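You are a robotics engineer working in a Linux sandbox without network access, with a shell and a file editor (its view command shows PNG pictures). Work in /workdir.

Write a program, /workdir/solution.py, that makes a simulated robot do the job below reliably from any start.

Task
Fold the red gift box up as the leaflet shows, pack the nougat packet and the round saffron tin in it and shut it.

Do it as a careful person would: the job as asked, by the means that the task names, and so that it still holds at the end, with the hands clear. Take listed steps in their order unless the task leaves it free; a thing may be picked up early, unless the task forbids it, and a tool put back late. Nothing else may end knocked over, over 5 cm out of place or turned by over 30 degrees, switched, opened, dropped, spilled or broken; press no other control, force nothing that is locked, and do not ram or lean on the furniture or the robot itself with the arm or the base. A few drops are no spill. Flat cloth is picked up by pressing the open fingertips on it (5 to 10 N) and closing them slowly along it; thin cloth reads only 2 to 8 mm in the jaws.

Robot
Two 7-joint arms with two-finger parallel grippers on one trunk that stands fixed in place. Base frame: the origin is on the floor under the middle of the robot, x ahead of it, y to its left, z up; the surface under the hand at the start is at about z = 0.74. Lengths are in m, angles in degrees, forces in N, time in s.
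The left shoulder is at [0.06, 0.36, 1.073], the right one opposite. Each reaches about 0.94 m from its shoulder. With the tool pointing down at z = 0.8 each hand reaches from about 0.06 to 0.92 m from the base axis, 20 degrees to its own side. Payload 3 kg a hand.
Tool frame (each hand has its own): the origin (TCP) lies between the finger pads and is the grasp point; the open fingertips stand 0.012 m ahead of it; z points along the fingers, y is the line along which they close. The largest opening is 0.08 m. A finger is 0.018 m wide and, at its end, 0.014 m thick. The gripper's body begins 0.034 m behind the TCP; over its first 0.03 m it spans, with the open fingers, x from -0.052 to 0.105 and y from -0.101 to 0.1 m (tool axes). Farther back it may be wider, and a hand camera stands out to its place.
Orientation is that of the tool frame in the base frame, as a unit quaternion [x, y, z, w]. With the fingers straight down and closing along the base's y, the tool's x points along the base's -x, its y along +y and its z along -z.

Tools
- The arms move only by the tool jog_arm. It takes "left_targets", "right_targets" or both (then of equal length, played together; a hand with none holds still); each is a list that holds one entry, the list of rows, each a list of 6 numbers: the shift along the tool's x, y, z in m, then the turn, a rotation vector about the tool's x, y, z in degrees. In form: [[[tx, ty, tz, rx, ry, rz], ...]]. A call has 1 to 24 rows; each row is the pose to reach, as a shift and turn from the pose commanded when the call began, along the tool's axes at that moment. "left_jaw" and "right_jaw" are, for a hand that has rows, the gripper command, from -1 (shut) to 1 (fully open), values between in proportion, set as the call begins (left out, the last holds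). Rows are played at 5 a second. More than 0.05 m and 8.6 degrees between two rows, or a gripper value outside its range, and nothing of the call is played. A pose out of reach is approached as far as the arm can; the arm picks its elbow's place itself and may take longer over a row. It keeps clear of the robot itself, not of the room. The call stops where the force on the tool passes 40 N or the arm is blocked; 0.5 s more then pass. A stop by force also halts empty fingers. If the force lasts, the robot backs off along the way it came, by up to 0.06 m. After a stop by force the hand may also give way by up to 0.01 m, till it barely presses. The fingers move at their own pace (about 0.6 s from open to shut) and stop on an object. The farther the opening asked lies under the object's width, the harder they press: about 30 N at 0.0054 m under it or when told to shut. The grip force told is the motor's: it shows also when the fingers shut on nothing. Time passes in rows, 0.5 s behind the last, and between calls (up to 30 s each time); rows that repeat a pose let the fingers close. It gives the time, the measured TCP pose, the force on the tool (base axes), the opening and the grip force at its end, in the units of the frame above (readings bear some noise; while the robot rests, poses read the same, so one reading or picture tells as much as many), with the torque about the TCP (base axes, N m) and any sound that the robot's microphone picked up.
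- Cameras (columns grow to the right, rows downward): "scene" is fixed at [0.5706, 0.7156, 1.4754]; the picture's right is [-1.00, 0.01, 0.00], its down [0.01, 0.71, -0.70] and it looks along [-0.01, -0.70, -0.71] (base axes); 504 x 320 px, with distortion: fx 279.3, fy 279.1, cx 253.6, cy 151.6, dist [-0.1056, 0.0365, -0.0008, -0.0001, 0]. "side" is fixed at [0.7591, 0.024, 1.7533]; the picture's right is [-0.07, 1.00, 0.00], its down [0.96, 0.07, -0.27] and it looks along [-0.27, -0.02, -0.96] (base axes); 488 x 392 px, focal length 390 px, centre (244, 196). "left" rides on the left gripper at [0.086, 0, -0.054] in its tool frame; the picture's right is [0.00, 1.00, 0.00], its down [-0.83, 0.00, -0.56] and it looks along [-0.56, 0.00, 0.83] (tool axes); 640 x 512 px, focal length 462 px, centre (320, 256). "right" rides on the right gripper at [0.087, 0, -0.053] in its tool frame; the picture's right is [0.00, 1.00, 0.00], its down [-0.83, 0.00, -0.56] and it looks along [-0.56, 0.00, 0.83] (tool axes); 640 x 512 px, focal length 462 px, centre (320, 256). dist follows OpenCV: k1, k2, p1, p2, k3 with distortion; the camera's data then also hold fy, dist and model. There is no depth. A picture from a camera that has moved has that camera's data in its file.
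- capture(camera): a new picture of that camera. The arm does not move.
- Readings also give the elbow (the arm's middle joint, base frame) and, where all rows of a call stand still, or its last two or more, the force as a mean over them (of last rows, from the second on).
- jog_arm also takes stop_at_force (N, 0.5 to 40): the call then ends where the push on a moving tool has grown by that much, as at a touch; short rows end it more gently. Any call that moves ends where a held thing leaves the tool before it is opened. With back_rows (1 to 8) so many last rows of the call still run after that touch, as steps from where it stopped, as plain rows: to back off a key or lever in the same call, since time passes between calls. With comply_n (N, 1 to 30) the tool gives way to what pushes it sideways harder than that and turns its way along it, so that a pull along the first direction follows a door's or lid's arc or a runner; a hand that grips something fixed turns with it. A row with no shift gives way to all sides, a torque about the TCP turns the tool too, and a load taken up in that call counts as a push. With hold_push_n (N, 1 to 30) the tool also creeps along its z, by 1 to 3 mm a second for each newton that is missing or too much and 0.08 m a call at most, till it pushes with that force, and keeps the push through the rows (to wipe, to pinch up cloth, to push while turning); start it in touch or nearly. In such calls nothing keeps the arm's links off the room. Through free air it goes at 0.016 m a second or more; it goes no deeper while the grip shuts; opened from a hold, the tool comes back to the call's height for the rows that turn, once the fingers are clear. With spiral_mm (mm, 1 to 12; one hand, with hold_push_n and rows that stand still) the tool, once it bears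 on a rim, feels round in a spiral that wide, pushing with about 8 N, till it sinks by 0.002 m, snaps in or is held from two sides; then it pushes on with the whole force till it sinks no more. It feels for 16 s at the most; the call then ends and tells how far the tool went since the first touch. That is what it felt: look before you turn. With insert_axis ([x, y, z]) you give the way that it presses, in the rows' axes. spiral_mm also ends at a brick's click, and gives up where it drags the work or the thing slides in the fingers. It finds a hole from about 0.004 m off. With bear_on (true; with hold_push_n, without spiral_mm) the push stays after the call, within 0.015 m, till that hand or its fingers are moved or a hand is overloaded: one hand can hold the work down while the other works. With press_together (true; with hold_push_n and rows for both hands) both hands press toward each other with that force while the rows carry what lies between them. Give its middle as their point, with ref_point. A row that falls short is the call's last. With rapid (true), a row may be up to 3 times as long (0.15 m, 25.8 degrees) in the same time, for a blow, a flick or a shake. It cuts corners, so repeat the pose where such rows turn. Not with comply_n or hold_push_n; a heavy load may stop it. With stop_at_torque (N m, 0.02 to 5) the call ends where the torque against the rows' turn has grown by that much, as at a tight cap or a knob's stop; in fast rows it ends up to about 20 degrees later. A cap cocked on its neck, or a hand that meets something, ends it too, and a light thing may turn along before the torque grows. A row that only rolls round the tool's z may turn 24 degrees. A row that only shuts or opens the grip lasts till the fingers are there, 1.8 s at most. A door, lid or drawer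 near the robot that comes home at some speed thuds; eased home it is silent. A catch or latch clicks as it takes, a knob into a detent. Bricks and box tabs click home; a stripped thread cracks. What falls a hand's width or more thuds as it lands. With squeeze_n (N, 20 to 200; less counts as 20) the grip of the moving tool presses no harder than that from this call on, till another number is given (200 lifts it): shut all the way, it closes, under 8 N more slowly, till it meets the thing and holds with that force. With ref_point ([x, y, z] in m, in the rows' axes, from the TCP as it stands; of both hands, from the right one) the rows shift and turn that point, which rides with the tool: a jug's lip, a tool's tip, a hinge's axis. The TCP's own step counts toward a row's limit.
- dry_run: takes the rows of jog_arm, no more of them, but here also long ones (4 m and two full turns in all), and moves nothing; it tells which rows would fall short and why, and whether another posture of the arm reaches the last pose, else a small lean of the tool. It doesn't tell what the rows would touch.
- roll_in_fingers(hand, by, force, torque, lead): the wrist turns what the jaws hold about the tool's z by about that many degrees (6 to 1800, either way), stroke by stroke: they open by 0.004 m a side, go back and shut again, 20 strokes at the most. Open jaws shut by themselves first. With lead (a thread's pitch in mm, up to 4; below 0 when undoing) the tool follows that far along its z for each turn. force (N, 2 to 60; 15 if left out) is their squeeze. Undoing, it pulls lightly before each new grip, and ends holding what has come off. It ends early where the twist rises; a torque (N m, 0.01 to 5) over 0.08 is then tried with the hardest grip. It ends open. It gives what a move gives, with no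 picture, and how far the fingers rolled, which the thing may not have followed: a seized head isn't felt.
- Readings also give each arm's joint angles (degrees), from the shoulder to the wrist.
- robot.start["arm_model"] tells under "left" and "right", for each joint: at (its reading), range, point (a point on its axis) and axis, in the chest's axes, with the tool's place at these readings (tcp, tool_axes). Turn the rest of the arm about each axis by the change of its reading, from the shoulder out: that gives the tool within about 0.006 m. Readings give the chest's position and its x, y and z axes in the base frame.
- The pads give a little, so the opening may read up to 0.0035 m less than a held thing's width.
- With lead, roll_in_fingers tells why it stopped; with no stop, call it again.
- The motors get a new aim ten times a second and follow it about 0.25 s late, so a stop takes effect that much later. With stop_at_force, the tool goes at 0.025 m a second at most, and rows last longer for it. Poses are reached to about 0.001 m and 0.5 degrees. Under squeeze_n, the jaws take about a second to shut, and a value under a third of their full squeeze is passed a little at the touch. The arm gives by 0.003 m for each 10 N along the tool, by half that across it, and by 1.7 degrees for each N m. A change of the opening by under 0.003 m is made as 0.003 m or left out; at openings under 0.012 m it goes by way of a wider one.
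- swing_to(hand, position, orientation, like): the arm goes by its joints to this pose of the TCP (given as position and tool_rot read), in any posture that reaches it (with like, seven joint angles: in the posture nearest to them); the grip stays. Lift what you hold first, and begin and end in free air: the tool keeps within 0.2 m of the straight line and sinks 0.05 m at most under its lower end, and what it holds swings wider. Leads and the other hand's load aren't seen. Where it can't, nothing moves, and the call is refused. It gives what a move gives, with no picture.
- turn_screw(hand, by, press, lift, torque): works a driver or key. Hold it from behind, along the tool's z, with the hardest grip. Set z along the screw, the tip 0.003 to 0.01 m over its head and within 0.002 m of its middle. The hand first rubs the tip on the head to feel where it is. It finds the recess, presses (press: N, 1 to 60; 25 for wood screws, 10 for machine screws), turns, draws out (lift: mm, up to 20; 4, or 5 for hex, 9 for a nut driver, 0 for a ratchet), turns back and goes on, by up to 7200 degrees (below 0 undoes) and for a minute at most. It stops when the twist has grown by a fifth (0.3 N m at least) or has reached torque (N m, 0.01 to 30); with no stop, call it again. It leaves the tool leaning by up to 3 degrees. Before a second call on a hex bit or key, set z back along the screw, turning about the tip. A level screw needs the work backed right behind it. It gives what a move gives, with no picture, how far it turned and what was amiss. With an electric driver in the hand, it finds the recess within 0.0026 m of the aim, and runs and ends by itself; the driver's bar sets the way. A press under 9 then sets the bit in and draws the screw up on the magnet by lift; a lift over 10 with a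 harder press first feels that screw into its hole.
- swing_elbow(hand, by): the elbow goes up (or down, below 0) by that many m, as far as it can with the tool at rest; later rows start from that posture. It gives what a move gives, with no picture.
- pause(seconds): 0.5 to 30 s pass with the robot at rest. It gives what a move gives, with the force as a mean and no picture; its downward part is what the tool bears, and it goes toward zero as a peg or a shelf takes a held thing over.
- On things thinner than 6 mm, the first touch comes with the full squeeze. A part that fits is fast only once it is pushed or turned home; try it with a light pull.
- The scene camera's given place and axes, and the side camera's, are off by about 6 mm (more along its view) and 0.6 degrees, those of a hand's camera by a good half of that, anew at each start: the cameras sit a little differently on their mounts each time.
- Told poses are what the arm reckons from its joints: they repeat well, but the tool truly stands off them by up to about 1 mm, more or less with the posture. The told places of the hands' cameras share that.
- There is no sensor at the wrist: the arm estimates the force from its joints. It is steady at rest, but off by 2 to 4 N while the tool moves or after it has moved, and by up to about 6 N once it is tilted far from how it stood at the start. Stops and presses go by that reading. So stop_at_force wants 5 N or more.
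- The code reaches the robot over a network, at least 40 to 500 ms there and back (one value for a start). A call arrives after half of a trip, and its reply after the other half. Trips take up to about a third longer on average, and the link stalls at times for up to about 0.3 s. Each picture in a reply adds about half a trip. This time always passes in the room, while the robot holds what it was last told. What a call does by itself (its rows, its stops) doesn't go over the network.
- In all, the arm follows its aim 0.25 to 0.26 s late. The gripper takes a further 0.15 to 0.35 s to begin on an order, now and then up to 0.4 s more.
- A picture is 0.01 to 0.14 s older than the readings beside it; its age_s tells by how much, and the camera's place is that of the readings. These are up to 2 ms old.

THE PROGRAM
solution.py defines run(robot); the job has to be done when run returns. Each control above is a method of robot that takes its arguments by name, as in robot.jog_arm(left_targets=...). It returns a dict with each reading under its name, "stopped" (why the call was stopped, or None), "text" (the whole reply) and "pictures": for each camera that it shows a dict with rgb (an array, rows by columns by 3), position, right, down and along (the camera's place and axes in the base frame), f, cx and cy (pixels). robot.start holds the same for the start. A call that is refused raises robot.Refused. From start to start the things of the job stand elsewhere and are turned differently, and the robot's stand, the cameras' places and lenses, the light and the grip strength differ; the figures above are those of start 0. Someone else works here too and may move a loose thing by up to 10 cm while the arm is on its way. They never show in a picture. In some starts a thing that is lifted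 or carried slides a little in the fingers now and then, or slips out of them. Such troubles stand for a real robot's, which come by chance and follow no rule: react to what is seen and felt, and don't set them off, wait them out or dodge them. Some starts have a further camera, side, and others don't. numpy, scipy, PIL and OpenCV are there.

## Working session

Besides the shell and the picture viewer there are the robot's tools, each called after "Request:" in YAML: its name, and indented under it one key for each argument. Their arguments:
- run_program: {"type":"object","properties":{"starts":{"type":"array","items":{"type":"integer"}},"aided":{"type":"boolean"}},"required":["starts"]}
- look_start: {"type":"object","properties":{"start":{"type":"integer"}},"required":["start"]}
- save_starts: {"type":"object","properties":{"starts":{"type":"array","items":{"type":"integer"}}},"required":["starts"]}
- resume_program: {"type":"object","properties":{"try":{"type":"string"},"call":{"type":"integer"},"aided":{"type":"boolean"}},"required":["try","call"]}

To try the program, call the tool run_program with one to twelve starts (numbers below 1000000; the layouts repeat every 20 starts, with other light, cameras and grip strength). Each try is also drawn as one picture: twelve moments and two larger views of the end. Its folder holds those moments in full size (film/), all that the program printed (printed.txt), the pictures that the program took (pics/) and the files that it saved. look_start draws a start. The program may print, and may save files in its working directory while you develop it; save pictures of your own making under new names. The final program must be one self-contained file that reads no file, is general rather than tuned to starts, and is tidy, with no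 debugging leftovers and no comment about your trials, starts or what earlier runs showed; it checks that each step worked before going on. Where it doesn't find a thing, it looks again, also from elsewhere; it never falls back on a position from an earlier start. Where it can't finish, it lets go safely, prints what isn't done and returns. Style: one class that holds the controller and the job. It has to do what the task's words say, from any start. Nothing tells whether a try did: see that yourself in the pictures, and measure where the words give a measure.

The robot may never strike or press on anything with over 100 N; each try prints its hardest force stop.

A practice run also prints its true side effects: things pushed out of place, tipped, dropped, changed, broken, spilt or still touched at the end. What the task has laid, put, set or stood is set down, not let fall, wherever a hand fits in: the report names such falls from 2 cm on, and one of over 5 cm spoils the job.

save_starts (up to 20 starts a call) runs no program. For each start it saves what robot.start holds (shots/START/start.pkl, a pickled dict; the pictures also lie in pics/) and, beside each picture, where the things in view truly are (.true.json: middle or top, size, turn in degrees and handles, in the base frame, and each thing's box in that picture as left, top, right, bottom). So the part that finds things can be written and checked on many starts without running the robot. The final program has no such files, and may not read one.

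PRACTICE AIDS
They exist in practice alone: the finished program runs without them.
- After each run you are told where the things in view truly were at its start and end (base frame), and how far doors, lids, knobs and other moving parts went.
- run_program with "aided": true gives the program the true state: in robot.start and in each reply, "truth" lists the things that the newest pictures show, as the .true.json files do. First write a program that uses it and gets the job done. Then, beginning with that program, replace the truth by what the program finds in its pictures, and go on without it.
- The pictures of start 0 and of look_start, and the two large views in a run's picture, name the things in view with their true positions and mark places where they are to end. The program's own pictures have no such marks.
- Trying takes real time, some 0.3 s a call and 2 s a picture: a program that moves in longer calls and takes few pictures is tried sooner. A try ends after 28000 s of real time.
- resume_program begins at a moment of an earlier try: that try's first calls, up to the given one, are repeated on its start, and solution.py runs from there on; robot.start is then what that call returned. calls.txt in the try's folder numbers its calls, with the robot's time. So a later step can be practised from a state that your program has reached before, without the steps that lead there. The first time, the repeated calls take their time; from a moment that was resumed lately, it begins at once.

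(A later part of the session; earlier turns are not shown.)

```bash
cd /workdir; cat > tmp/tab.py <<'E'
import json,glob,pickle,numpy as np
def things(s):
    T={}
    for f in glob.glob(f'shots/{s}/pics/*.true.json'):
        for t in json.load(open(f))['things']:
            T.setdefault(t['name'],t)
    return T
if __name__=='__main__':
  names=set()
  for s in range(20):
    T=things(s); names|=set(T)
    b=T['red gift box']
    d=pickle.load(open(f'shots/{s}/start.pkl','rb'))
    f=lambda n:(T[n]['centre'],T[n]['size'],T[n]['yaw']) if n in T else None
    print(s,b['centre'],b['size'],b['yaw'],'| N',f('nougat packet'),'| T',f('round saffron tin'),'| B',f('gift board'), len(d['pictures']))
  print(names)
  for s in range(20):
    T=things(s); b=T['red gift box']; c=np.array(b['centre']); y=np.radians(b['yaw']); R=np.array([[np.cos(y),np.sin(y),0],[-np.sin(y),np.cos(y),0],[0,0,1]])
    print('---',s, T['red gift box inside'])
    if s<6:
      for n,t in sorted(T.items()):
        if 'pivot' in t: print('  %-32s'%n,'c',np.round(R@(t['centre']-c)*1000),'p',np.round(R@(t['pivot']-c)*1000),'ax',np.round(R@t['axis'],1),'h',[np.round(R@(h-c)*1000) for h in t.get('handles',[])],t['shut_open'])
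E
python3 tmp/tab.py
```

```text
0 [0.552, 0.146, 0.741] [0.171, 0.112, 0.002] -9.0 | N ([0.446, -0.228, 0.759], [0.085, 0.05, 0.02], 36.0) | T ([0.508, -0.302, 0.758], [0.051, 0.051, 0.018], 48.0) | B ([0.475, -0.262, 0.744], [0.14, 0.2, 0.009], 40.0) 4
1 [0.554, 0.267, 0.741] [0.171, 0.112, 0.002] -104.0 | N ([0.62, -0.028, 0.759], [0.085, 0.05, 0.02], 31.0) | T ([0.676, -0.107, 0.758], [0.051, 0.051, 0.018], 43.0) | B ([0.646, -0.065, 0.744], [0.14, 0.2, 0.009], 35.0) 4
2 [0.48, 0.201, 0.741] [0.171, 0.112, 0.002] 26.0 | N ([0.524, -0.049, 0.759], [0.085, 0.05, 0.02], -94.0) | T ([0.427, -0.049, 0.758], [0.051, 0.051, 0.018], -82.0) | B ([0.479, -0.049, 0.744], [0.14, 0.2, 0.009], -90.0) 4
3 [0.462, 0.219, 0.741] [0.171, 0.112, 0.002] -78.0 | N ([0.469, -0.075, 0.76], [0.085, 0.05, 0.02], -51.0) | T ([0.398, -0.141, 0.759], [0.051, 0.051, 0.018], -39.0) | B ([0.436, -0.106, 0.746], [0.14, 0.2, 0.009], -47.0) 4
4 [0.469, 0.129, 0.741] [0.171, 0.112, 0.002] -33.0 | N ([0.623, -0.387, 0.759], [0.085, 0.05, 0.02], -169.0) | T ([0.598, -0.293, 0.758], [0.051, 0.051, 0.018], -157.0) | B ([0.611, -0.343, 0.744], [0.14, 0.2, 0.009], -165.0) 4
5 [0.458, 0.129, 0.741] [0.171, 0.112, 0.002] -120.0 | N ([0.509, -0.336, 0.759], [0.085, 0.05, 0.02], 123.0) | T ([0.586, -0.277, 0.758], [0.051, 0.051, 0.018], 135.0) | B ([0.544, -0.309, 0.744], [0.14, 0.2, 0.009], 127.0) 4
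6 [0.495, 0.1, 0.741] [0.171, 0.112, 0.002] -81.0 | N ([0.489, -0.337, 0.759], [0.085, 0.05, 0.02], -150.0) | T ([0.435, -0.257, 0.758], [0.051, 0.051, 0.018], -138.0) | B ([0.464, -0.3, 0.744], [0.14, 0.2, 0.009], -146.0) 4
7 [0.511, 0.16, 0.741] [0.171, 0.112, 0.002] -30.0 | N ([0.658, -0.121, 0.759], [0.085, 0.05, 0.02], -120.0) | T ([0.571, -0.079, 0.758], [0.051, 0.051, 0.018], -108.0) | B ([0.618, -0.102, 0.744], [0.14, 0.2, 0.009], -116.0) 4
8 [0.465, 0.233, 0.741] [0.171, 0.112, 0.002] -112.0 | N ([0.464, -0.085, 0.759], [0.085, 0.05, 0.02], 62.0) | T ([0.552, -0.125, 0.758], [0.051, 0.051, 0.018], 74.0) | B ([0.505, -0.103, 0.744], [0.14, 0.2, 0.009], 66.0) 4
9 [0.414, 0.266, 0.741] [0.171, 0.112, 0.002] -109.0 | N ([0.478, -0.16, 0.759], [0.085, 0.05, 0.02], -114.0) | T ([0.386, -0.127, 0.758], [0.051, 0.051, 0.018], -102.0) | B ([0.435, -0.145, 0.744], [0.14, 0.2, 0.009], -110.0) 4
10 [0.566, 0.224, 0.741] [0.171, 0.112, 0.002] -49.0 | N ([0.608, -0.235, 0.759], [0.085, 0.05, 0.02], -154.0) | T ([0.558, -0.151, 0.758], [0.051, 0.051, 0.018], -142.0) | B ([0.585, -0.196, 0.744], [0.14, 0.2, 0.009], -150.0) 4
11 [0.454, 0.089, 0.741] [0.171, 0.112, 0.002] -99.0 | N ([0.375, -0.197, 0.759], [0.085, 0.05, 0.02], 15.0) | T ([0.407, -0.289, 0.758], [0.051, 0.051, 0.018], 27.0) | B ([0.39, -0.24, 0.744], [0.14, 0.2, 0.009], 19.0) 4
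12 [0.533, 0.158, 0.741] [0.171, 0.112, 0.002] -37.0 | N ([0.48, -0.157, 0.759], [0.085, 0.05, 0.02], 64.0) | T ([0.57, -0.194, 0.758], [0.051, 0.051, 0.018], 76.0) | B ([0.522, -0.174, 0.744], [0.14, 0.2, 0.009], 68.0) 4
13 [0.472, 0.203, 0.741] [0.171, 0.112, 0.002] -7.0 | N ([0.494, -0.176, 0.759], [0.085, 0.05, 0.02], 118.0) | T ([0.576, -0.125, 0.758], [0.051, 0.051, 0.018], 130.0) | B ([0.532, -0.152, 0.744], [0.14, 0.2, 0.009], 122.0) 4
14 [0.456, 0.185, 0.741] [0.171, 0.112, 0.002] -59.0 | N ([0.544, -0.185, 0.759], [0.085, 0.05, 0.02], -59.0) | T ([0.464, -0.241, 0.758], [0.051, 0.051, 0.018], -47.0) | B ([0.507, -0.211, 0.744], [0.14, 0.2, 0.009], -55.0) 4
15 [0.44, 0.193, 0.741] [0.171, 0.112, 0.002] -81.0 | N ([0.409, -0.1, 0.759], [0.085, 0.05, 0.02], -32.0) | T ([0.364, -0.186, 0.758], [0.051, 0.051, 0.018], -20.0) | B ([0.388, -0.14, 0.744], [0.14, 0.2, 0.009], -28.0) 4
16 [0.565, 0.16, 0.741] [0.171, 0.112, 0.002] -143.0 | N ([0.543, -0.199, 0.759], [0.085, 0.05, 0.02], 14.0) | T ([0.572, -0.292, 0.758], [0.051, 0.051, 0.018], 26.0) | B ([0.557, -0.242, 0.744], [0.14, 0.2, 0.009], 18.0) 4
17 [0.436, 0.295, 0.741] [0.171, 0.112, 0.002] -136.0 | N ([0.452, -0.044, 0.759], [0.085, 0.05, 0.02], 30.0) | T ([0.506, -0.124, 0.758], [0.051, 0.051, 0.018], 42.0) | B None 4
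18 [0.486, 0.177, 0.741] [0.171, 0.112, 0.002] -86.0 | N ([0.519, -0.282, 0.759], [0.085, 0.05, 0.02], -155.0) | T ([0.471, -0.197, 0.758], [0.051, 0.051, 0.018], -143.0) | B ([0.497, -0.242, 0.744], [0.14, 0.2, 0.009], -151.0) 4
19 [0.524, 0.275, 0.741] [0.171, 0.112, 0.002] 10.0 | N ([0.438, -0.084, 0.759], [0.085, 0.05, 0.02], 52.0) | T ([0.518, -0.139, 0.758], [0.051, 0.051, 0.018], 64.0) | B ([0.475, -0.109, 0.744], [0.14, 0.2, 0.009], 56.0) 4
{'red gift box back wall', 'red gift box left outer wall', 'red gift box left inner wall', 'red gift box right inner wall', 'red gift box left back ear', 'red gift box left wall top', 'red gift box right front ear', 'gift board', 'red gift box right outer wall', 'red gift box lid', 'red gift box left lid wing', 'red gift box left front ear', 'red gift box tuck flap', 'gift box leaflet', 'red gift box inside', 'red gift box front wall', 'red gift box', 'red gift box right back ear', 'nougat packet', 'red gift box right lid wing', 'red gift box right wall top', 'round saffron tin'}
--- 0 {'name': 'red gift box inside', 'top': [0.552, 0.15, 0.742], 'size': [0.132, 0.086], 'yaw': -9.0}
  red gift box back wall           c [-1. 87.  0.] p [-1. 56.  0.] ax [1. 0. 0.] h [] [90.0, 0.0]
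  red gift box front wall          c [ -1. -86.   0.] p [ -0. -56.   0.] ax [-1. -0.  0.] h [] [90.0, 0.0]
  red gift box left back ear       c [-109.   85.    0.] p [-84.  87.   0.] ax [-0.  1.  0.] h [array([-128.,   81.,    0.])] [90.0, 0.0]
  red gift box left front ear      c [-108.  -86.    0.] p [-83. -88.   0.] ax [-0.  1.  0.] h [array([-128.,  -82.,    0.])] [90.0, 0.0]
  red gift box left inner wall     c [-183.   -1.    0.] p [-153.    0.    0.] ax [-0.  1.  0.] h [array([-206.,   -0.,    0.])] [90.0, 0.0]
  red gift box left lid wing       c [-102.  174.    0.] p [-78. 172.   0.] ax [-0.  1.  0.] h [array([-124.,  185.,    0.])] [90.0, 0.0]
  red gift box left outer wall     c [-117.   -0.    0.] p [-86.  -0.   0.] ax [-0.  1.  0.] h [] [90.0, 0.0]
  red gift box left wall top       c [-151.   -1.    0.] p [-148.   -0.    0.] ax [-0.  1.  0.] h [] [90.0, 0.0]
  red gift box lid                 c [ -1. 173.   0.] p [ -1. 118.   0.] ax [1. 0. 0.] h [] [90.0, 0.0]
  red gift box right back ear      c [108.  86.   0.] p [83. 88.  0.] ax [ 0. -1.  0.] h [array([127.,  82.,   0.])] [90.0, 0.0]
  red gift box tuck flap           c [ -1. 256.   0.] p [ -1. 228.   0.] ax [1. 0. 0.] h [array([ -1., 276.,   0.])] [90.0, 0.0]
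--- 1 {'name': 'red gift box inside', 'top': [0.558, 0.266, 0.742], 'size': [0.132, 0.086], 'yaw': -104.0}
  red gift box back wall           c [ 0. 87.  0.] p [ 1. 56.  0.] ax [ 1. -0.  0.] h [] [90.0, 0.0]
  red gift box front wall          c [ -1. -87.   0.] p [ -0. -57.   0.] ax [-1.  0.  0.] h [] [90.0, 0.0]
  red gift box left back ear       c [-108.   85.    0.] p [-83.  88.   0.] ax [0. 1. 0.] h [array([-128.,   82.,    0.])] [90.0, 0.0]
  red gift box left front ear      c [-109.  -85.    0.] p [-84. -87.   0.] ax [0. 1. 0.] h [array([-128.,  -81.,    0.])] [90.0, 0.0]
  red gift box left inner wall     c [-184.    1.    0.] p [-153.    1.    0.] ax [0. 1. 0.] h [array([-206.,    1.,    0.])] [90.0, 0.0]
  red gift box left outer wall     c [-118.    1.    0.] p [-87.   0.   0.] ax [0. 1. 0.] h [] [90.0, 0.0]
  red gift box left wall top       c [-151.    1.    0.] p [-149.    1.    0.] ax [0. 1. 0.] h [] [90.0, 0.0]
  red gift box right front ear     c [107. -87.   0.] p [ 83. -89.   0.] ax [-0. -1.  0.] h [array([127., -83.,   0.])] [90.0, 0.0]
  red gift box right inner wall    c [183.  -2.   0.] p [152.  -1.   0.] ax [-0. -1.  0.] h [array([206.,  -2.,   0.])] [90.0, 0.0]
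  red gift box right outer wall    c [117.  -1.   0.] p [86. -1.  0.] ax [-0. -1.  0.] h [] [90.0, 0.0]
  red gift box right wall top      c [150.  -2.   0.] p [148.  -1.   0.] ax [-0. -1.  0.] h [] [90.0, 0.0]
--- 2 {'name': 'red gift box inside', 'top': [0.478, 0.204, 0.742], 'size': [0.132, 0.086], 'yaw': 26.0}
  red gift box back wall           c [ 0. 87.  0.] p [-1. 56.  0.] ax [ 1. -0.  0.] h [] [90.0, 0.0]
  red gift box front wall          c [ -1. -86.   0.] p [ -1. -56.   0.] ax [-1.  0.  0.] h [] [90.0, 0.0]
  red gift box left back ear       c [-108.   86.    0.] p [-83.  88.   0.] ax [0. 1. 0.] h [array([-127.,   82.,    0.])] [90.0, 0.0]
  red gift box lid                 c [  1. 173.   0.] p [  1. 118.   0.] ax [ 1. -0.  0.] h [] [90.0, 0.0]
  red gift box right back ear      c [108.  85.   0.] p [84. 87.  0.] ax [-0. -1.  0.] h [array([127.,  80.,   0.])] [90.0, 0.0]
  red gift box right front ear     c [107. -86.   0.] p [ 83. -88.   0.] ax [-0. -1.  0.] h [array([126., -83.,   0.])] [90.0, 0.0]
  red gift box right inner wall    c [183.  -1.   0.] p [152.  -1.   0.] ax [-0. -1.  0.] h [array([205.,  -1.,   0.])] [90.0, 0.0]
  red gift box right lid wing      c [101. 173.   0.] p [ 78. 172.   0.] ax [-0. -1.  0.] h [array([124., 184.,   0.])] [90.0, 0.0]
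  red gift box right outer wall    c [116.  -1.   0.] p [85. -0.  0.] ax [-0. -1.  0.] h [] [90.0, 0.0]
  red gift box right wall top      c [150.  -1.   0.] p [148.  -1.   0.] ax [-0. -1.  0.] h [] [90.0, 0.0]
  red gift box tuck flap           c [  1. 255.   0.] p [  1. 228.   0.] ax [ 1. -0.  0.] h [array([  1., 276.,   0.])] [90.0, 0.0]
--- 3 {'name': 'red gift box inside', 'top': [0.466, 0.22, 0.742], 'size': [0.132, 0.086], 'yaw': -78.0}
  red gift box back wall           c [ 0. 87.  0.] p [-0. 56.  0.] ax [1. 0. 0.] h [] [90.0, 0.0]
  red gift box front wall          c [ -0. -87.   0.] p [  0. -56.   0.] ax [-1. -0.  0.] h [] [90.0, 0.0]
  red gift box left back ear       c [-108.   85.    0.] p [-84.  87.   0.] ax [-0.  1.  0.] h [array([-128.,   81.,    0.])] [90.0, 0.0]
  red gift box left front ear      c [-108.  -85.    0.] p [-83. -88.   0.] ax [-0.  1.  0.] h [array([-127.,  -81.,    0.])] [90.0, 0.0]
  red gift box left inner wall     c [-183.    0.    0.] p [-152.   -0.    0.] ax [-0.  1.  0.] h [array([-206.,   -0.,    0.])] [90.0, 0.0]
  red gift box left lid wing       c [-101.  174.    0.] p [-78. 172.   0.] ax [-0.  1.  0.] h [array([-123.,  186.,    0.])] [90.0, 0.0]
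  red gift box left outer wall     c [-116.    0.    0.] p [-86.  -0.   0.] ax [-0.  1.  0.] h [] [90.0, 0.0]
  red gift box left wall top       c [-150.    0.    0.] p [-147.   -0.    0.] ax [-0.  1.  0.] h [] [90.0, 0.0]
  red gift box lid                 c [ -0. 173.   0.] p [ -0. 119.   0.] ax [1. 0. 0.] h [] [90.0, 0.0]
  red gift box right back ear      c [108.  85.   0.] p [83. 88.  0.] ax [ 0. -1.  0.] h [array([128.,  82.,   0.])] [90.0, 0.0]
  red gift box right inner wall    c [183.  -0.   0.] p [152.   0.   0.] ax [ 0. -1.  0.] h [array([207.,   0.,   0.])] [90.0, 0.0]
--- 4 {'name': 'red gift box inside', 'top': [0.471, 0.132, 0.742], 'size': [0.132, 0.086], 'yaw': -33.0}
  red gift box back wall           c [-0. 87.  0.] p [ 0. 56.  0.] ax [1. 0. 0.] h [] [90.0, 0.0]
  red gift box left back ear       c [-108.   85.    0.] p [-83.  87.   0.] ax [-0.  1.  0.] h [array([-127.,   81.,    0.])] [90.0, 0.0]
  red gift box left lid wing       c [-101.  174.    0.] p [-78. 171.   0.] ax [-0.  1.  0.] h [array([-123.,  185.,    0.])] [90.0, 0.0]
  red gift box lid                 c [ -0. 173.   0.] p [ -0. 118.   0.] ax [1. 0. 0.] h [] [90.0, 0.0]
  red gift box right back ear      c [108.  86.   0.] p [84. 88.  0.] ax [ 0. -1.  0.] h [array([127.,  81.,   0.])] [90.0, 0.0]
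  red gift box right front ear     c [109. -85.   0.] p [ 84. -87.   0.] ax [ 0. -1.  0.] h [array([128., -81.,   0.])] [90.0, 0.0]
  red gift box right inner wall    c [184.   0.   0.] p [153.   0.   0.] ax [ 0. -1.  0.] h [array([206.,   0.,   0.])] [90.0, 0.0]
  red gift box right lid wing      c [101. 174.   0.] p [ 78. 172.   0.] ax [ 0. -1.  0.] h [array([123., 186.,   0.])] [90.0, 0.0]
  red gift box right outer wall    c [117.  -0.   0.] p [86. -0.  0.] ax [ 0. -1.  0.] h [] [90.0, 0.0]
  red gift box right wall top      c [150.  -0.   0.] p [148.   0.   0.] ax [ 0. -1.  0.] h [] [90.0, 0.0]
  red gift box tuck flap           c [  0. 255.   0.] p [ -0. 228.   0.] ax [1. 0. 0.] h [array([ -0., 275.,   0.])] [90.0, 0.0]
--- 5 {'name': 'red gift box inside', 'top': [0.461, 0.127, 0.742], 'size': [0.132, 0.086], 'yaw': -120.0}
  red gift box back wall           c [ 1. 87.  0.] p [ 0. 56.  0.] ax [1. 0. 0.] h [] [90.0, 0.0]
  red gift box front wall          c [  0. -86.   0.] p [  0. -56.   0.] ax [-1. -0.  0.] h [] [90.0, 0.0]
  red gift box left back ear       c [-108.   85.    0.] p [-83.  87.   0.] ax [-0.  1.  0.] h [array([-128.,   81.,    0.])] [90.0, 0.0]
  red gift box left front ear      c [-108.  -85.    0.] p [-83. -87.   0.] ax [-0.  1.  0.] h [array([-127.,  -82.,    0.])] [90.0, 0.0]
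  red gift box left inner wall     c [-183.   -1.    0.] p [-152.   -0.    0.] ax [-0.  1.  0.] h [array([-205.,   -1.,    0.])] [90.0, 0.0]
  red gift box left lid wing       c [-100.  174.    0.] p [-78. 172.   0.] ax [-0.  1.  0.] h [array([-124.,  185.,    0.])] [90.0, 0.0]
  red gift box left outer wall     c [-116.   -0.    0.] p [-86.   0.   0.] ax [-0.  1.  0.] h [] [90.0, 0.0]
  red gift box left wall top       c [-150.   -0.    0.] p [-147.   -1.    0.] ax [-0.  1.  0.] h [] [90.0, 0.0]
  red gift box lid                 c [ -1. 173.   0.] p [  0. 118.   0.] ax [1. 0. 0.] h [] [90.0, 0.0]
  red gift box tuck flap           c [ -1. 256.   0.] p [  0. 228.   0.] ax [1. 0. 0.] h [array([  0., 276.,   0.])] [90.0, 0.0]
--- 6 {'name': 'red gift box inside', 'top': [0.499, 0.101, 0.742], 'size': [0.132, 0.086], 'yaw': -81.0}
--- 7 {'name': 'red gift box inside', 'top': [0.513, 0.164, 0.742], 'size': [0.132, 0.086], 'yaw': -30.0}
--- 8 {'name': 'red gift box inside', 'top': [0.469, 0.231, 0.742], 'size': [0.132, 0.086], 'yaw': -112.0}
--- 9 {'name': 'red gift box inside', 'top': [0.418, 0.265, 0.742], 'size': [0.132, 0.086], 'yaw': -109.0}
--- 10 {'name': 'red gift box inside', 'top': [0.569, 0.227, 0.742], 'size': [0.132, 0.086], 'yaw': -49.0}
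--- 11 {'name': 'red gift box inside', 'top': [0.458, 0.089, 0.742], 'size': [0.132, 0.086], 'yaw': -99.0}
--- 12 {'name': 'red gift box inside', 'top': [0.536, 0.162, 0.742], 'size': [0.132, 0.086], 'yaw': -37.0}
--- 13 {'name': 'red gift box inside', 'top': [0.473, 0.207, 0.742], 'size': [0.132, 0.086], 'yaw': -7.0}
--- 14 {'name': 'red gift box inside', 'top': [0.46, 0.187, 0.742], 'size': [0.132, 0.086], 'yaw': -59.0}
--- 15 {'name': 'red gift box inside', 'top': [0.444, 0.193, 0.742], 'size': [0.132, 0.086], 'yaw': -81.0}
--- 16 {'name': 'red gift box inside', 'top': [0.567, 0.157, 0.742], 'size': [0.132, 0.086], 'yaw': -143.0}
--- 17 {'name': 'red gift box inside', 'top': [0.439, 0.292, 0.742], 'size': [0.132, 0.086], 'yaw': -136.0}
--- 18 {'name': 'red gift box inside', 'top': [0.49, 0.177, 0.742], 'size': [0.132, 0.086], 'yaw': -86.0}
--- 19 {'name': 'red gift box inside', 'top': [0.523, 0.279, 0.742], 'size': [0.132, 0.086], 'yaw': 10.0}
```

```bash
cd /workdir; python3 -c "
from tmp.tab import things
for s in range(20):
    T=things(s); print(s,T.get('gift box leaflet'))
"
python3 -c "
import cv2
im=cv2.imread('shots/11/pics/000_left.png'); cv2.imwrite('tmp/a.png',cv2.resize(im[::-1,::-1],None,fx=2,fy=2,interpolation=cv2.INTER_CUBIC))"
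```

```text
0 None
1 None
2 None
3 None
4 None
5 {'name': 'gift box leaflet', 'centre': [0.881, 0.085, 0.873], 'size': [0.42, 0.193, 0.265], 'yaw': -101.0, 'tilt': 0, 'foot_top_z': [0.74, 1.005], 'box': [45, 0, 240, 121]}
6 {'name': 'gift box leaflet', 'centre': [0.913, 0.098, 0.873], 'size': [0.42, 0.193, 0.265], 'yaw': -77.0, 'tilt': 0, 'foot_top_z': [0.74, 1.005], 'box': [169, 0, 325, 93]}
7 None
8 None
9 None
10 None
11 {'name': 'gift box leaflet', 'centre': [0.886, 0.037, 0.873], 'size': [0.42, 0.193, 0.265], 'yaw': -77.0, 'tilt': 0, 'foot_top_z': [0.74, 1.005], 'box': [215, 0, 382, 107]}
12 None
13 None
14 None
15 None
16 None
17 None
18 None
19 None
```

View /workdir/tmp/a.png

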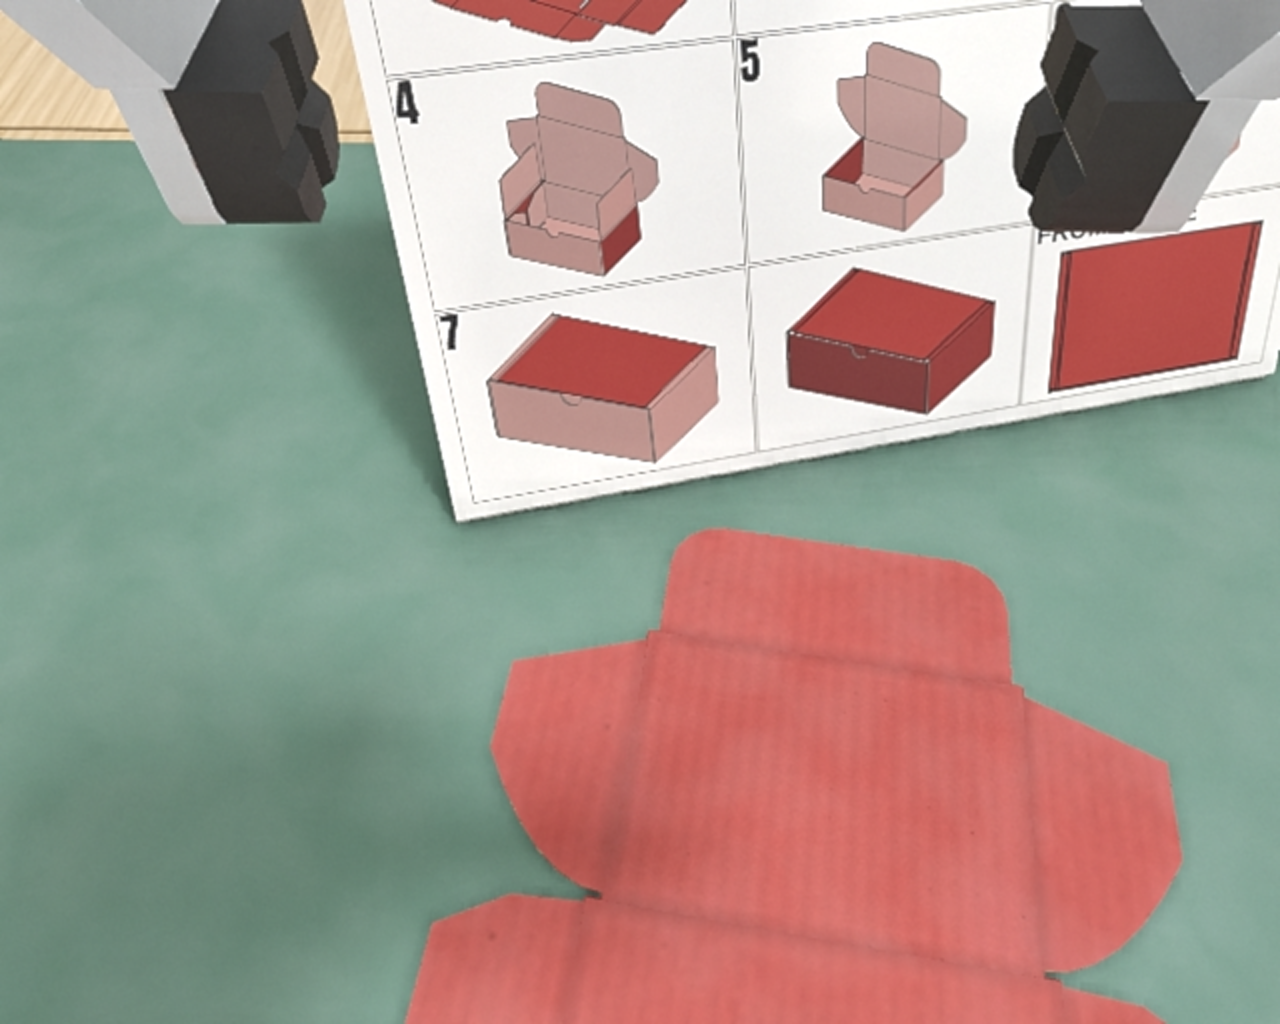

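```bash
cd /workdir; cat > solution.py <<'E'
import numpy as np, os, sys, time
from scipy.spatial.transform import Rotation as Rot, Slerp
import cv2

class Job:
    def __init__(s, robot):
        s.r=robot; s.last=robot.start
        s.cmd={h:s.meas(h) for h in('left','right')}
    def meas(s,h):
        return np.array(s.last[h+'_position']),Rot.from_quat(s.last[h+'_tool_rot']).as_matrix()
    def go(s,h,p,R,**kw):
        p0,R0=s.cmd[h]; p=np.array(p)
        rv=Rot.from_matrix(R0.T@R).as_rotvec(degrees=True)
        n=int(max(1,np.ceil(np.linalg.norm(p-p0)/.04),np.ceil(np.linalg.norm(rv)/8)))
        rows=[list(R0.T@(p-p0)*(i+1)/n)+list(rv*(i+1)/n) for i in range(n)]
        t=time.time()
        s.last=s.r.jog_arm(**{h+'_targets':[rows]},**kw)
        print(time.time()-t,s.last['text'],list(s.last.keys()),list(s.last['pictures']))
        s.cmd[h]=(p,R)
def run(robot):
    print(os.getcwd(),os.listdir('.'),sys.argv, [a for a in dir(robot) if not a.startswith('_')])
    j=Job(robot)
    D=np.diag([-1.,1,-1])
    j.go('left',[0.55,0.1,1.1],D@Rot.from_euler('y',-10,degrees=True).as_matrix())
    j.go('left',[0.70,0.08,1.03],D@Rot.from_euler('y',-20,degrees=True).as_matrix())
    r=robot.capture(camera='left'); print(r['text'],list(r.keys()))
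    j.go('left',[0.60,0.11,1.1],D@Rot.from_euler('y',34,degrees=True).as_matrix())
    r=robot.capture(camera='left')
    j.go('left',[0.60,0.11,0.95],D@Rot.from_euler('y',34,degrees=True).as_matrix())
    r=robot.capture(camera='left')
    r=robot.capture(camera='scene')
    r=robot.dry_run(left_targets=[[[0,0,0.3,0,0,0],[0,0,0.9,0,50,0]]]); print(r)
E
```

```text
(no output)
```

Request:
run_program:
  starts: [6]
  aided: true

```text
start 6: the program ran to its end; ended at 8 s after 9 calls; force stops 0; side effects: none; picture: runs/002_start6/film.png
truly, at the start (base frame, m): red gift box middle [0.495, 0.1, 0.741], turned -81.0 degrees; nougat packet middle [0.489, -0.337, 0.759], turned -150.0 degrees; red gift box inside top [0.499, 0.101, 0.742], turned -81.0 degrees; round saffron tin middle [0.435, -0.257, 0.758], turned -138.0 degrees; red gift box left lid wing middle [0.65, 0.228, 0.741], turned to 0.0 degrees (shut 90.0, open 0.0); red gift box lid middle [0.665, 0.128, 0.741], turned to -0.0 degrees (shut 90.0, open 0.0); red gift box back wall middle [0.581, 0.114, 0.741], turned to -0.0 degrees (shut 90.0, open 0.0); red gift box left back ear middle [0.561, 0.221, 0.741], turned to 0.0 degrees (shut 90.0, open 0.0); gift board middle [0.464, -0.3, 0.744], turned -146.0 degrees; red gift box tuck flap middle [0.747, 0.142, 0.741], turned to -0.0 degrees (shut 90.0, open 0.0); red gift box right lid wing middle [0.683, 0.029, 0.741], turned to 0.0 degrees (shut 90.0, open 0.0); red gift box left outer wall middle [0.476, 0.215, 0.741], turned to -0.0 degrees (shut 90.0, open 0.0); red gift box right back ear middle [0.597, 0.007, 0.741], turned to 0.0 degrees (shut 90.0, open 0.0); red gift box left wall top middle [0.47, 0.248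, 0.741], turned to 0.0 degrees (shut 90.0, open 0.0); gift box leaflet middle [0.913, 0.098, 0.873], turned -77.0 degrees; red gift box left inner wall middle [0.465, 0.281, 0.741], turned to 0.0 degrees (shut 90.0, open 0.0)
truly, at the end (base frame, m): red gift box middle [0.495, 0.1, 0.741], turned -81.0 degrees; nougat packet middle [0.489, -0.337, 0.759], turned -150.0 degrees; red gift box inside top [0.499, 0.101, 0.742], turned -81.0 degrees; round saffron tin middle [0.435, -0.257, 0.758], turned -138.0 degrees; red gift box back wall middle [0.581, 0.114, 0.741], turned to -0.0 degrees (shut 90.0, open 0.0); red gift box lid middle [0.665, 0.128, 0.741], turned to -0.0 degrees (shut 90.0, open 0.0); red gift box right back ear middle [0.597, 0.007, 0.741], turned to 0.0 degrees (shut 90.0, open 0.0); red gift box right lid wing middle [0.683, 0.029, 0.741], turned to 0.0 degrees (shut 90.0, open 0.0); red gift box left back ear middle [0.561, 0.221, 0.741], turned to 0.0 degrees (shut 90.0, open 0.0); red gift box left lid wing middle [0.65, 0.228, 0.741], turned to 0.0 degrees (shut 90.0, open 0.0); red gift box tuck flap middle [0.747, 0.142, 0.741], turned to -0.0 degrees (shut 90.0, open 0.0); red gift box right outer wall middle [0.514, -0.015, 0.741], turned to -0.0 degrees (shut 90.0, open 0.0); red gift box left outer wall middle [0.476, 0.215, 0.741], turned to -0.0 degrees (shut 90.0, open 0.0); red gift box right wall top middle [0.519, -0.048, 0.741], turned to 0.0 degrees (shut 90.0, open 0.0); red gift box left wall top middle [0.47, 0.248, 0.741], turned to 0.0 degrees (shut 90.0, open 0.0); red gift box front wall middle [0.409, 0.086, 0.741], turned to 0.0 degrees (shut 90.0, open 0.0)
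truly, parts that move: red gift box left lid wing turns from 90 (shut) to 0 (open) degrees: 0 at the start, 0 to 0 on the way, 0 at the end; red gift box lid turns from 90 (shut) to 0 (open) degrees: -0 at the start, -0 to -0 on the way, -0 at the end; red gift box back wall turns from 90 (shut) to 0 (open) degrees: -0 at the start, -0 to -0 on the way, -0 at the end; red gift box left back ear turns from 90 (shut) to 0 (open) degrees: 0 at the start, 0 to 0 on the way, 0 at the end; red gift box tuck flap turns from 90 (shut) to 0 (open) degrees: -0 at the start, -0 to -0 on the way, -0 at the end; red gift box right lid wing turns from 90 (shut) to 0 (open) degrees: 0 at the start, 0 to 0 on the way, 0 at the end; red gift box left outer wall turns from 90 (shut) to 0 (open) degrees: -0 at the start, -0 to -0 on the way, -0 at the end; red gift box right back ear turns from 90 (shut) to 0 (open) degrees: 0 at the start, 0 to 0 on the way, 0 at the end
 'tilt': 0, 'foot_top_z': [0.749, 0.767]}, {'name': 'red gift box back wall', 'centre': [0.581, 0.114, 0.741], 'moves': 'turns', 'axis': [0.16, -0.99, 0.0], 'pivot': [0.55, 0.109, 0.741], 'now': -0.0, 'shut_open': [90.0, 0.0]}, {'name': 'red gift box lid', 'centre': [0.665, 0.128, 0.741], 'moves': 'turns', 'axis': [0.16, -0.99, 0.0], 'pivot': [0.611, 0.119, 0.741], 'now': -0.0, 'shut_open': [90.0, 0.0]}, {'name': 'red gift box right back ear', 'centre': [0.597, 0.007, 0.741], 'handles': [[0.596, -0.012, 0.741]], 'moves': 'turns', 'axis': [-0.99, -0.16, 0.0], 'pivot': [0.595, 0.032, 0.741], 'now': 0.0, 'shut_open': [90.0, 0.0]}, {'name': 'red gift box right lid wing', 'centre': [0.683, 0.029, 0.741], 'handles': [[0.698, 0.008, 0.741]], 'moves': 'turns', 'axis': [-0.99, -0.16, 0.0], 'pivot': [0.677, 0.052, 0.741], 'now': 0.0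, 'shut_open': [90.0, 0.0]}, {'name': 'red gift box left back ear', 'centre': [0.561, 0.221, 0.741], 'handles': [[0.554, 0.239, 0.741]], 'moves': 'turns', 'axis': [0.99, 0.16, 0.0], 'pivot': [0.567, 0.197, 0.741], 'now': 0.0, 'shut_open': [90.0, 0.0]}, {'name': 'red gift box left lid wing', 'centre': [0.65, 0.228, 0.741], 'handles': [[0.658, 0.252, 0.741]], 'moves': 'turns', 'axis': [0.99, 0.16, 0.0], 'pivot': [0.652, 0.205, 0.741], 'now': 0.0, 'shut_open': [90.0, 0.0]}, {'name': 'red gift box tuck flap', 'centre': [0.747, 0.142, 0.741], 'handles': [[0.767, 0.145, 0.741]], 'moves': 'turns', 'axis': [0.16, -0.99, 0.0], 'pivot': [0.719, 0.137, 0.741], 'now': -0.0, 'shut_open': [90.0, 0.0]}, {'name': 'red gift box right outer wall', 'centre': [0.514, -0.015, 0.741], 'moves': 'turns', 'axis': [-0.99, -0.16, 0.0], 'pivot': [0.509, 0.015, 0.741], 'now': -0.0, 'shut_open': [90.0, 0.0]}, {'name': 'red gift box left outer wall', 'centre': [0.476, 0.215, 0.741], 'moves': 'turns', 'axis': [0.99, 0.16, 0.0], 'pivot': [0.481, 0.185, 0.741], 'now': -0.0, 'shut_open': [90.0, 0.0]}, {'name': 'red gift box right wall top', 'centre': [0.519, -0.048, 0.741], 'moves': 'turns', 'axis': [-0.99, -0.16, 0.0], 'pivot': [0.519, -0.046, 0.741], 'now': 0.0, 'shut_open': [90.0, 0.0]}, {'name': 'red gift box left wall top', 'centre': [0.47, 0.248, 0.741], 'moves': 'turns', 'axis': [0.99, 0.16, 0.0], 'pivot': [0.471, 0.246, 0.741], 'now': 0.0, 'shut_open': [90.0, 0.0]}, {'name': 'red gift box front wall', 'centre': [0.409, 0.086, 0.741], 'moves': 'turns', 'axis': [-0.16, 0.99, 0.0], 'pivot': [0.44, 0.091, 0.741], 'now': 0.0, 'shut_open': [90.0, 0.0]}], 'pictures': {}}
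```

```bash
cd /workdir; ls -R runs; cut -c1-700 runs/002_start6/printed.txt | head -120; cat runs/002_start6/calls.txt | cut -c1-300
```

```text
runs:
002_start6

runs/002_start6:
calls.txt
film
film.png
pics
printed.txt
solution.py

runs/002_start6/film:
00_0s.png
01_0s.png
02_5s.png
03_5s.png
04_5s.png
05_5s.png
06_7s.png
07_7s.png
08_7s.png
09_7s.png
10_8s.png
11_8s.png

runs/002_start6/pics:
000_left.json
000_left.png
000_right.json
000_right.png
000_scene.json
000_scene.png
000_side.json
000_side.png
003_left.json
003_left.png
006_left.json
006_left.png
008_left.json
008_left.png
009_scene.json
009_scene.png
0.7741837501525879 t: 1.4
left_position: [0.5505, 0.1001, 1.0994]
left_tool_rot: [0.0, 0.996, 0.0, 0.086]
left_force: [1.3, -0.9, 0.8]
left_moment: [0.1, 0.3, -0.02]
left_grip_width: 0.08
left_grasp_force: 0.1
left_joint angles: [17.6, -4.5, 11.4, 121.9, -4.8, 54.0, 31.6]
left_elbow: [0.1081, 0.3279, 1.3941]
right_position: [0.4356, -0.3012, 1.0645]
right_tool_rot: [-0.001, 1.0, 0.0, 0.0]
right_force: [2.1, -0.3, -1.4]
right_moment: [0.19, 0.16, -0.04]
right_grip_width: 0.08
right_grasp_force: 0.0
right_joint angles: [4.0, -29.5, 4.5, 148.9, 2.6, 60.5, 6.7]
right_elbow: [-0.024, -0.3591, 1.3889]
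left joints allow a turn about the tool's z of: [240.0, -80.0]
chest position: [0.0006, 0.0003, 1.0731]
chest axes: [[1.0, 0.0001, -0.0004], [-0.0001, 1.0, -0.0001], [0.0004, 0.0001, 1.0]] ['stopped', 'text', 't', 'left_position', 'left_tool_rot', 'left_force', 'left_moment', 'left_grip_width', 'left_grasp_force', 'left_joint angles', 'left_elbow', 'right_position', 'right_tool_rot', 'right_force', 'right_moment', 'right_grip_width', 'right_grasp_force', 'right_joint angles', 'right_elbow', "left joints allow a turn about the tool's z of", 'chest position', 'chest axes', 'truth', 'pictures'] []
0.8753407001495361 t: 3.1
left_position: [0.7, 0.079, 1.03]
left_tool_rot: [0.001, 0.985, 0.002, 0.171]
left_force: [-0.2, 0.7, 2.0]
left_moment: [-0.01, 0.11, -0.13]
left_grip_width: 0.08
left_grasp_force: 0.1
left_joint angles: [17.4, 20.4, 8.3, 102.9, -17.3, 40.2, 36.3]
left_elbow: [0.2339, 0.293, 1.3409]
right_position: [0.435, -0.3014, 1.0648]
right_tool_rot: [-0.001, 1.0, 0.0, 0.001]
right_force: [1.6, 0.3, -1.6]
right_moment: [0.06, 0.14, -0.05]
right_grip_width: 0.08
right_grasp_force: 0.0
right_joint angles: [4.0, -29.5, 4.6, 148.9, 2.5, 60.5, 6.7]
right_elbow: [-0.024, -0.3591, 1.3889]
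left joints allow a turn about the tool's z of: [260.0, -90.0]
chest position: [-0.0001, 0.0002, 1.0731]
chest axes: [[1.0, 0.0, 0.0003], [0.0, 1.0, 0.0], [-0.0003, 0.0, 1.0]] ['stopped', 'text', 't', 'left_position', 'left_tool_rot', 'left_force', 'left_moment', 'left_grip_width', 'left_grasp_force', 'left_joint angles', 'left_elbow', 'right_position', 'right_tool_rot', 'right_force', 'right_moment', 'right_grip_width', 'right_grasp_force', 'right_joint angles', 'right_elbow', "left joints allow a turn about the tool's z of", 'chest position', 'chest axes', 'truth', 'pictures'] []
taken ['stopped', 'text', 'taken', 'truth', 'pictures']
1.1151278018951416 t: 5.3
left_position: [0.6001, 0.11, 1.1005]
left_tool_rot: [0.002, 0.957, 0.0, -0.289]
left_force: [1.0, -2.7, 2.8]
left_moment: [0.33, 0.11, -0.28]
left_grip_width: 0.08
left_grasp_force: 0.0
left_joint angles: [11.0, 31.6, 13.6, 68.8, 6.6, 111.2, 25.1]
left_elbow: [0.286, 0.296, 1.2998]
right_position: [0.4351, -0.3014, 1.0647]
right_tool_rot: [-0.001, 1.0, 0.0, 0.001]
right_force: [0.1, -0.6, -1.0]
right_moment: [0.05, 0.0, 0.04]
right_grip_width: 0.08
right_grasp_force: 0.0
right_joint angles: [4.0, -29.5, 4.6, 148.9, 2.6, 60.5, 6.7]
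right_elbow: [-0.024, -0.3591, 1.3889]
left joints allow a turn about the tool's z of: [270.0, -100.0]
chest position: [0.0001, 0.0001, 1.0731]
chest axes: [[1.0, 0.0, 0.0001], [0.0, 1.0, 0.0001], [-0.0001, -0.0001, 1.0]] ['stopped', 'text', 't', 'left_position', 'left_tool_rot', 'left_force', 'left_moment', 'left_grip_width', 'left_grasp_force', 'left_joint angles', 'left_elbow', 'right_position', 'right_tool_rot', 'right_force', 'right_moment', 'right_grip_width', 'right_grasp_force', 'right_joint angles', 'right_elbow', "left joints allow a turn about the tool's z of", 'chest position', 'chest axes', 'truth', 'pictures'] []
0.8426637649536133 t: 7.0
left_position: [0.6, 0.1095, 0.9499]
left_tool_rot: [0.002, 0.956, 0.001, -0.292]
left_force: [0.2, -3.2, 3.5]
left_moment: [0.18, -0.18, -0.44]
left_grip_width: 0.08
left_grasp_force: 0.2
left_joint angles: [11.3, 36.4, 12.5, 83.2, 5.4, 92.7, 22.0]
left_elbow: [0.3042, 0.2931, 1.2799]
right_position: [0.4351, -0.3014, 1.0648]
right_tool_rot: [-0.001, 1.0, 0.0, 0.001]
right_force: [1.0, -0.5, -0.9]
right_moment: [0.03, 0.11, 0.02]
right_grip_width: 0.08
right_grasp_force: 0.1
right_joint angles: [4.0, -29.5, 4.6, 148.9, 2.6, 60.5, 6.7]
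right_elbow: [-0.024, -0.3591, 1.3889]
left joints allow a turn about the tool's z of: [270.0, -100.0]
chest position: [0.0001, 0.0002, 1.0731]
chest axes: [[1.0, 0.0, 0.0001], [0.0, 1.0, 0.0], [-0.0001, 0.0, 1.0]] ['stopped', 'text', 't', 'left_position', 'left_tool_rot', 'left_force', 'left_moment', 'left_grip_width', 'left_grasp_force', 'left_joint angles', 'left_elbow', 'right_position', 'right_tool_rot', 'right_force', 'right_moment', 'right_grip_width', 'right_grasp_force', 'right_joint angles', 'right_elbow', "left joints allow a turn about the tool's z of", 'chest position', 'chest axes', 'truth', 'pictures'] []
{'stopped': None, 'text': 'left hand would fall short: row 2 (row 2: joint 2 at its end (1 is at the shoulder); short by 0.233 m and 20.0 degrees; no clear posture reaches the last pose from here)', 'left hand would fall short': 'row 2 (row 2: joint 2 at its end (1 is at the shoulder); short by 0.233 m and 20.0 degrees; no clear posture reaches the last pose from here)', 'truth': [{'name': 'red gift box', 'centre': [0.495, 0.1, 0.741], 'size': [0.171, 0.112, 0.002], 'yaw': -81.0, 'tilt': 0, 'foot_top_z': [0.74, 0.742]}, {'name': 'nougat packet', 'centre': [0.489, -0.337, 0.759], 'size': [0.085, 0.05, 0.02], 'yaw': -150.0, 'tilt': 0, 'foot_top_z': [0.749, 0.769]}, {'name': 'red gift box insid
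1 1.4 s jog_arm
2 3.1 s jog_arm
3 3.2 s capture
4 5.3 s jog_arm
5 5.5 s capture
6 7.0 s jog_arm
7 7.2 s capture
8 7.3 s capture
9 7.6 s dry_run
```

```bash
cd /workdir; python3 -c "
import cv2
im=cv2.imread('runs/002_start6/pics/003_left.png'); cv2.imwrite('tmp/a.png',cv2.resize(im[::-1,::-1],None,fx=2.5,fy=2.5,interpolation=cv2.INTER_CUBIC))
im=cv2.imread('runs/002_start6/pics/006_left.png'); cv2.imwrite('tmp/b.png',cv2.resize(im[::-1,::-1],None,fx=2,fy=2,interpolation=cv2.INTER_CUBIC))"
```

```text
(no output)
```

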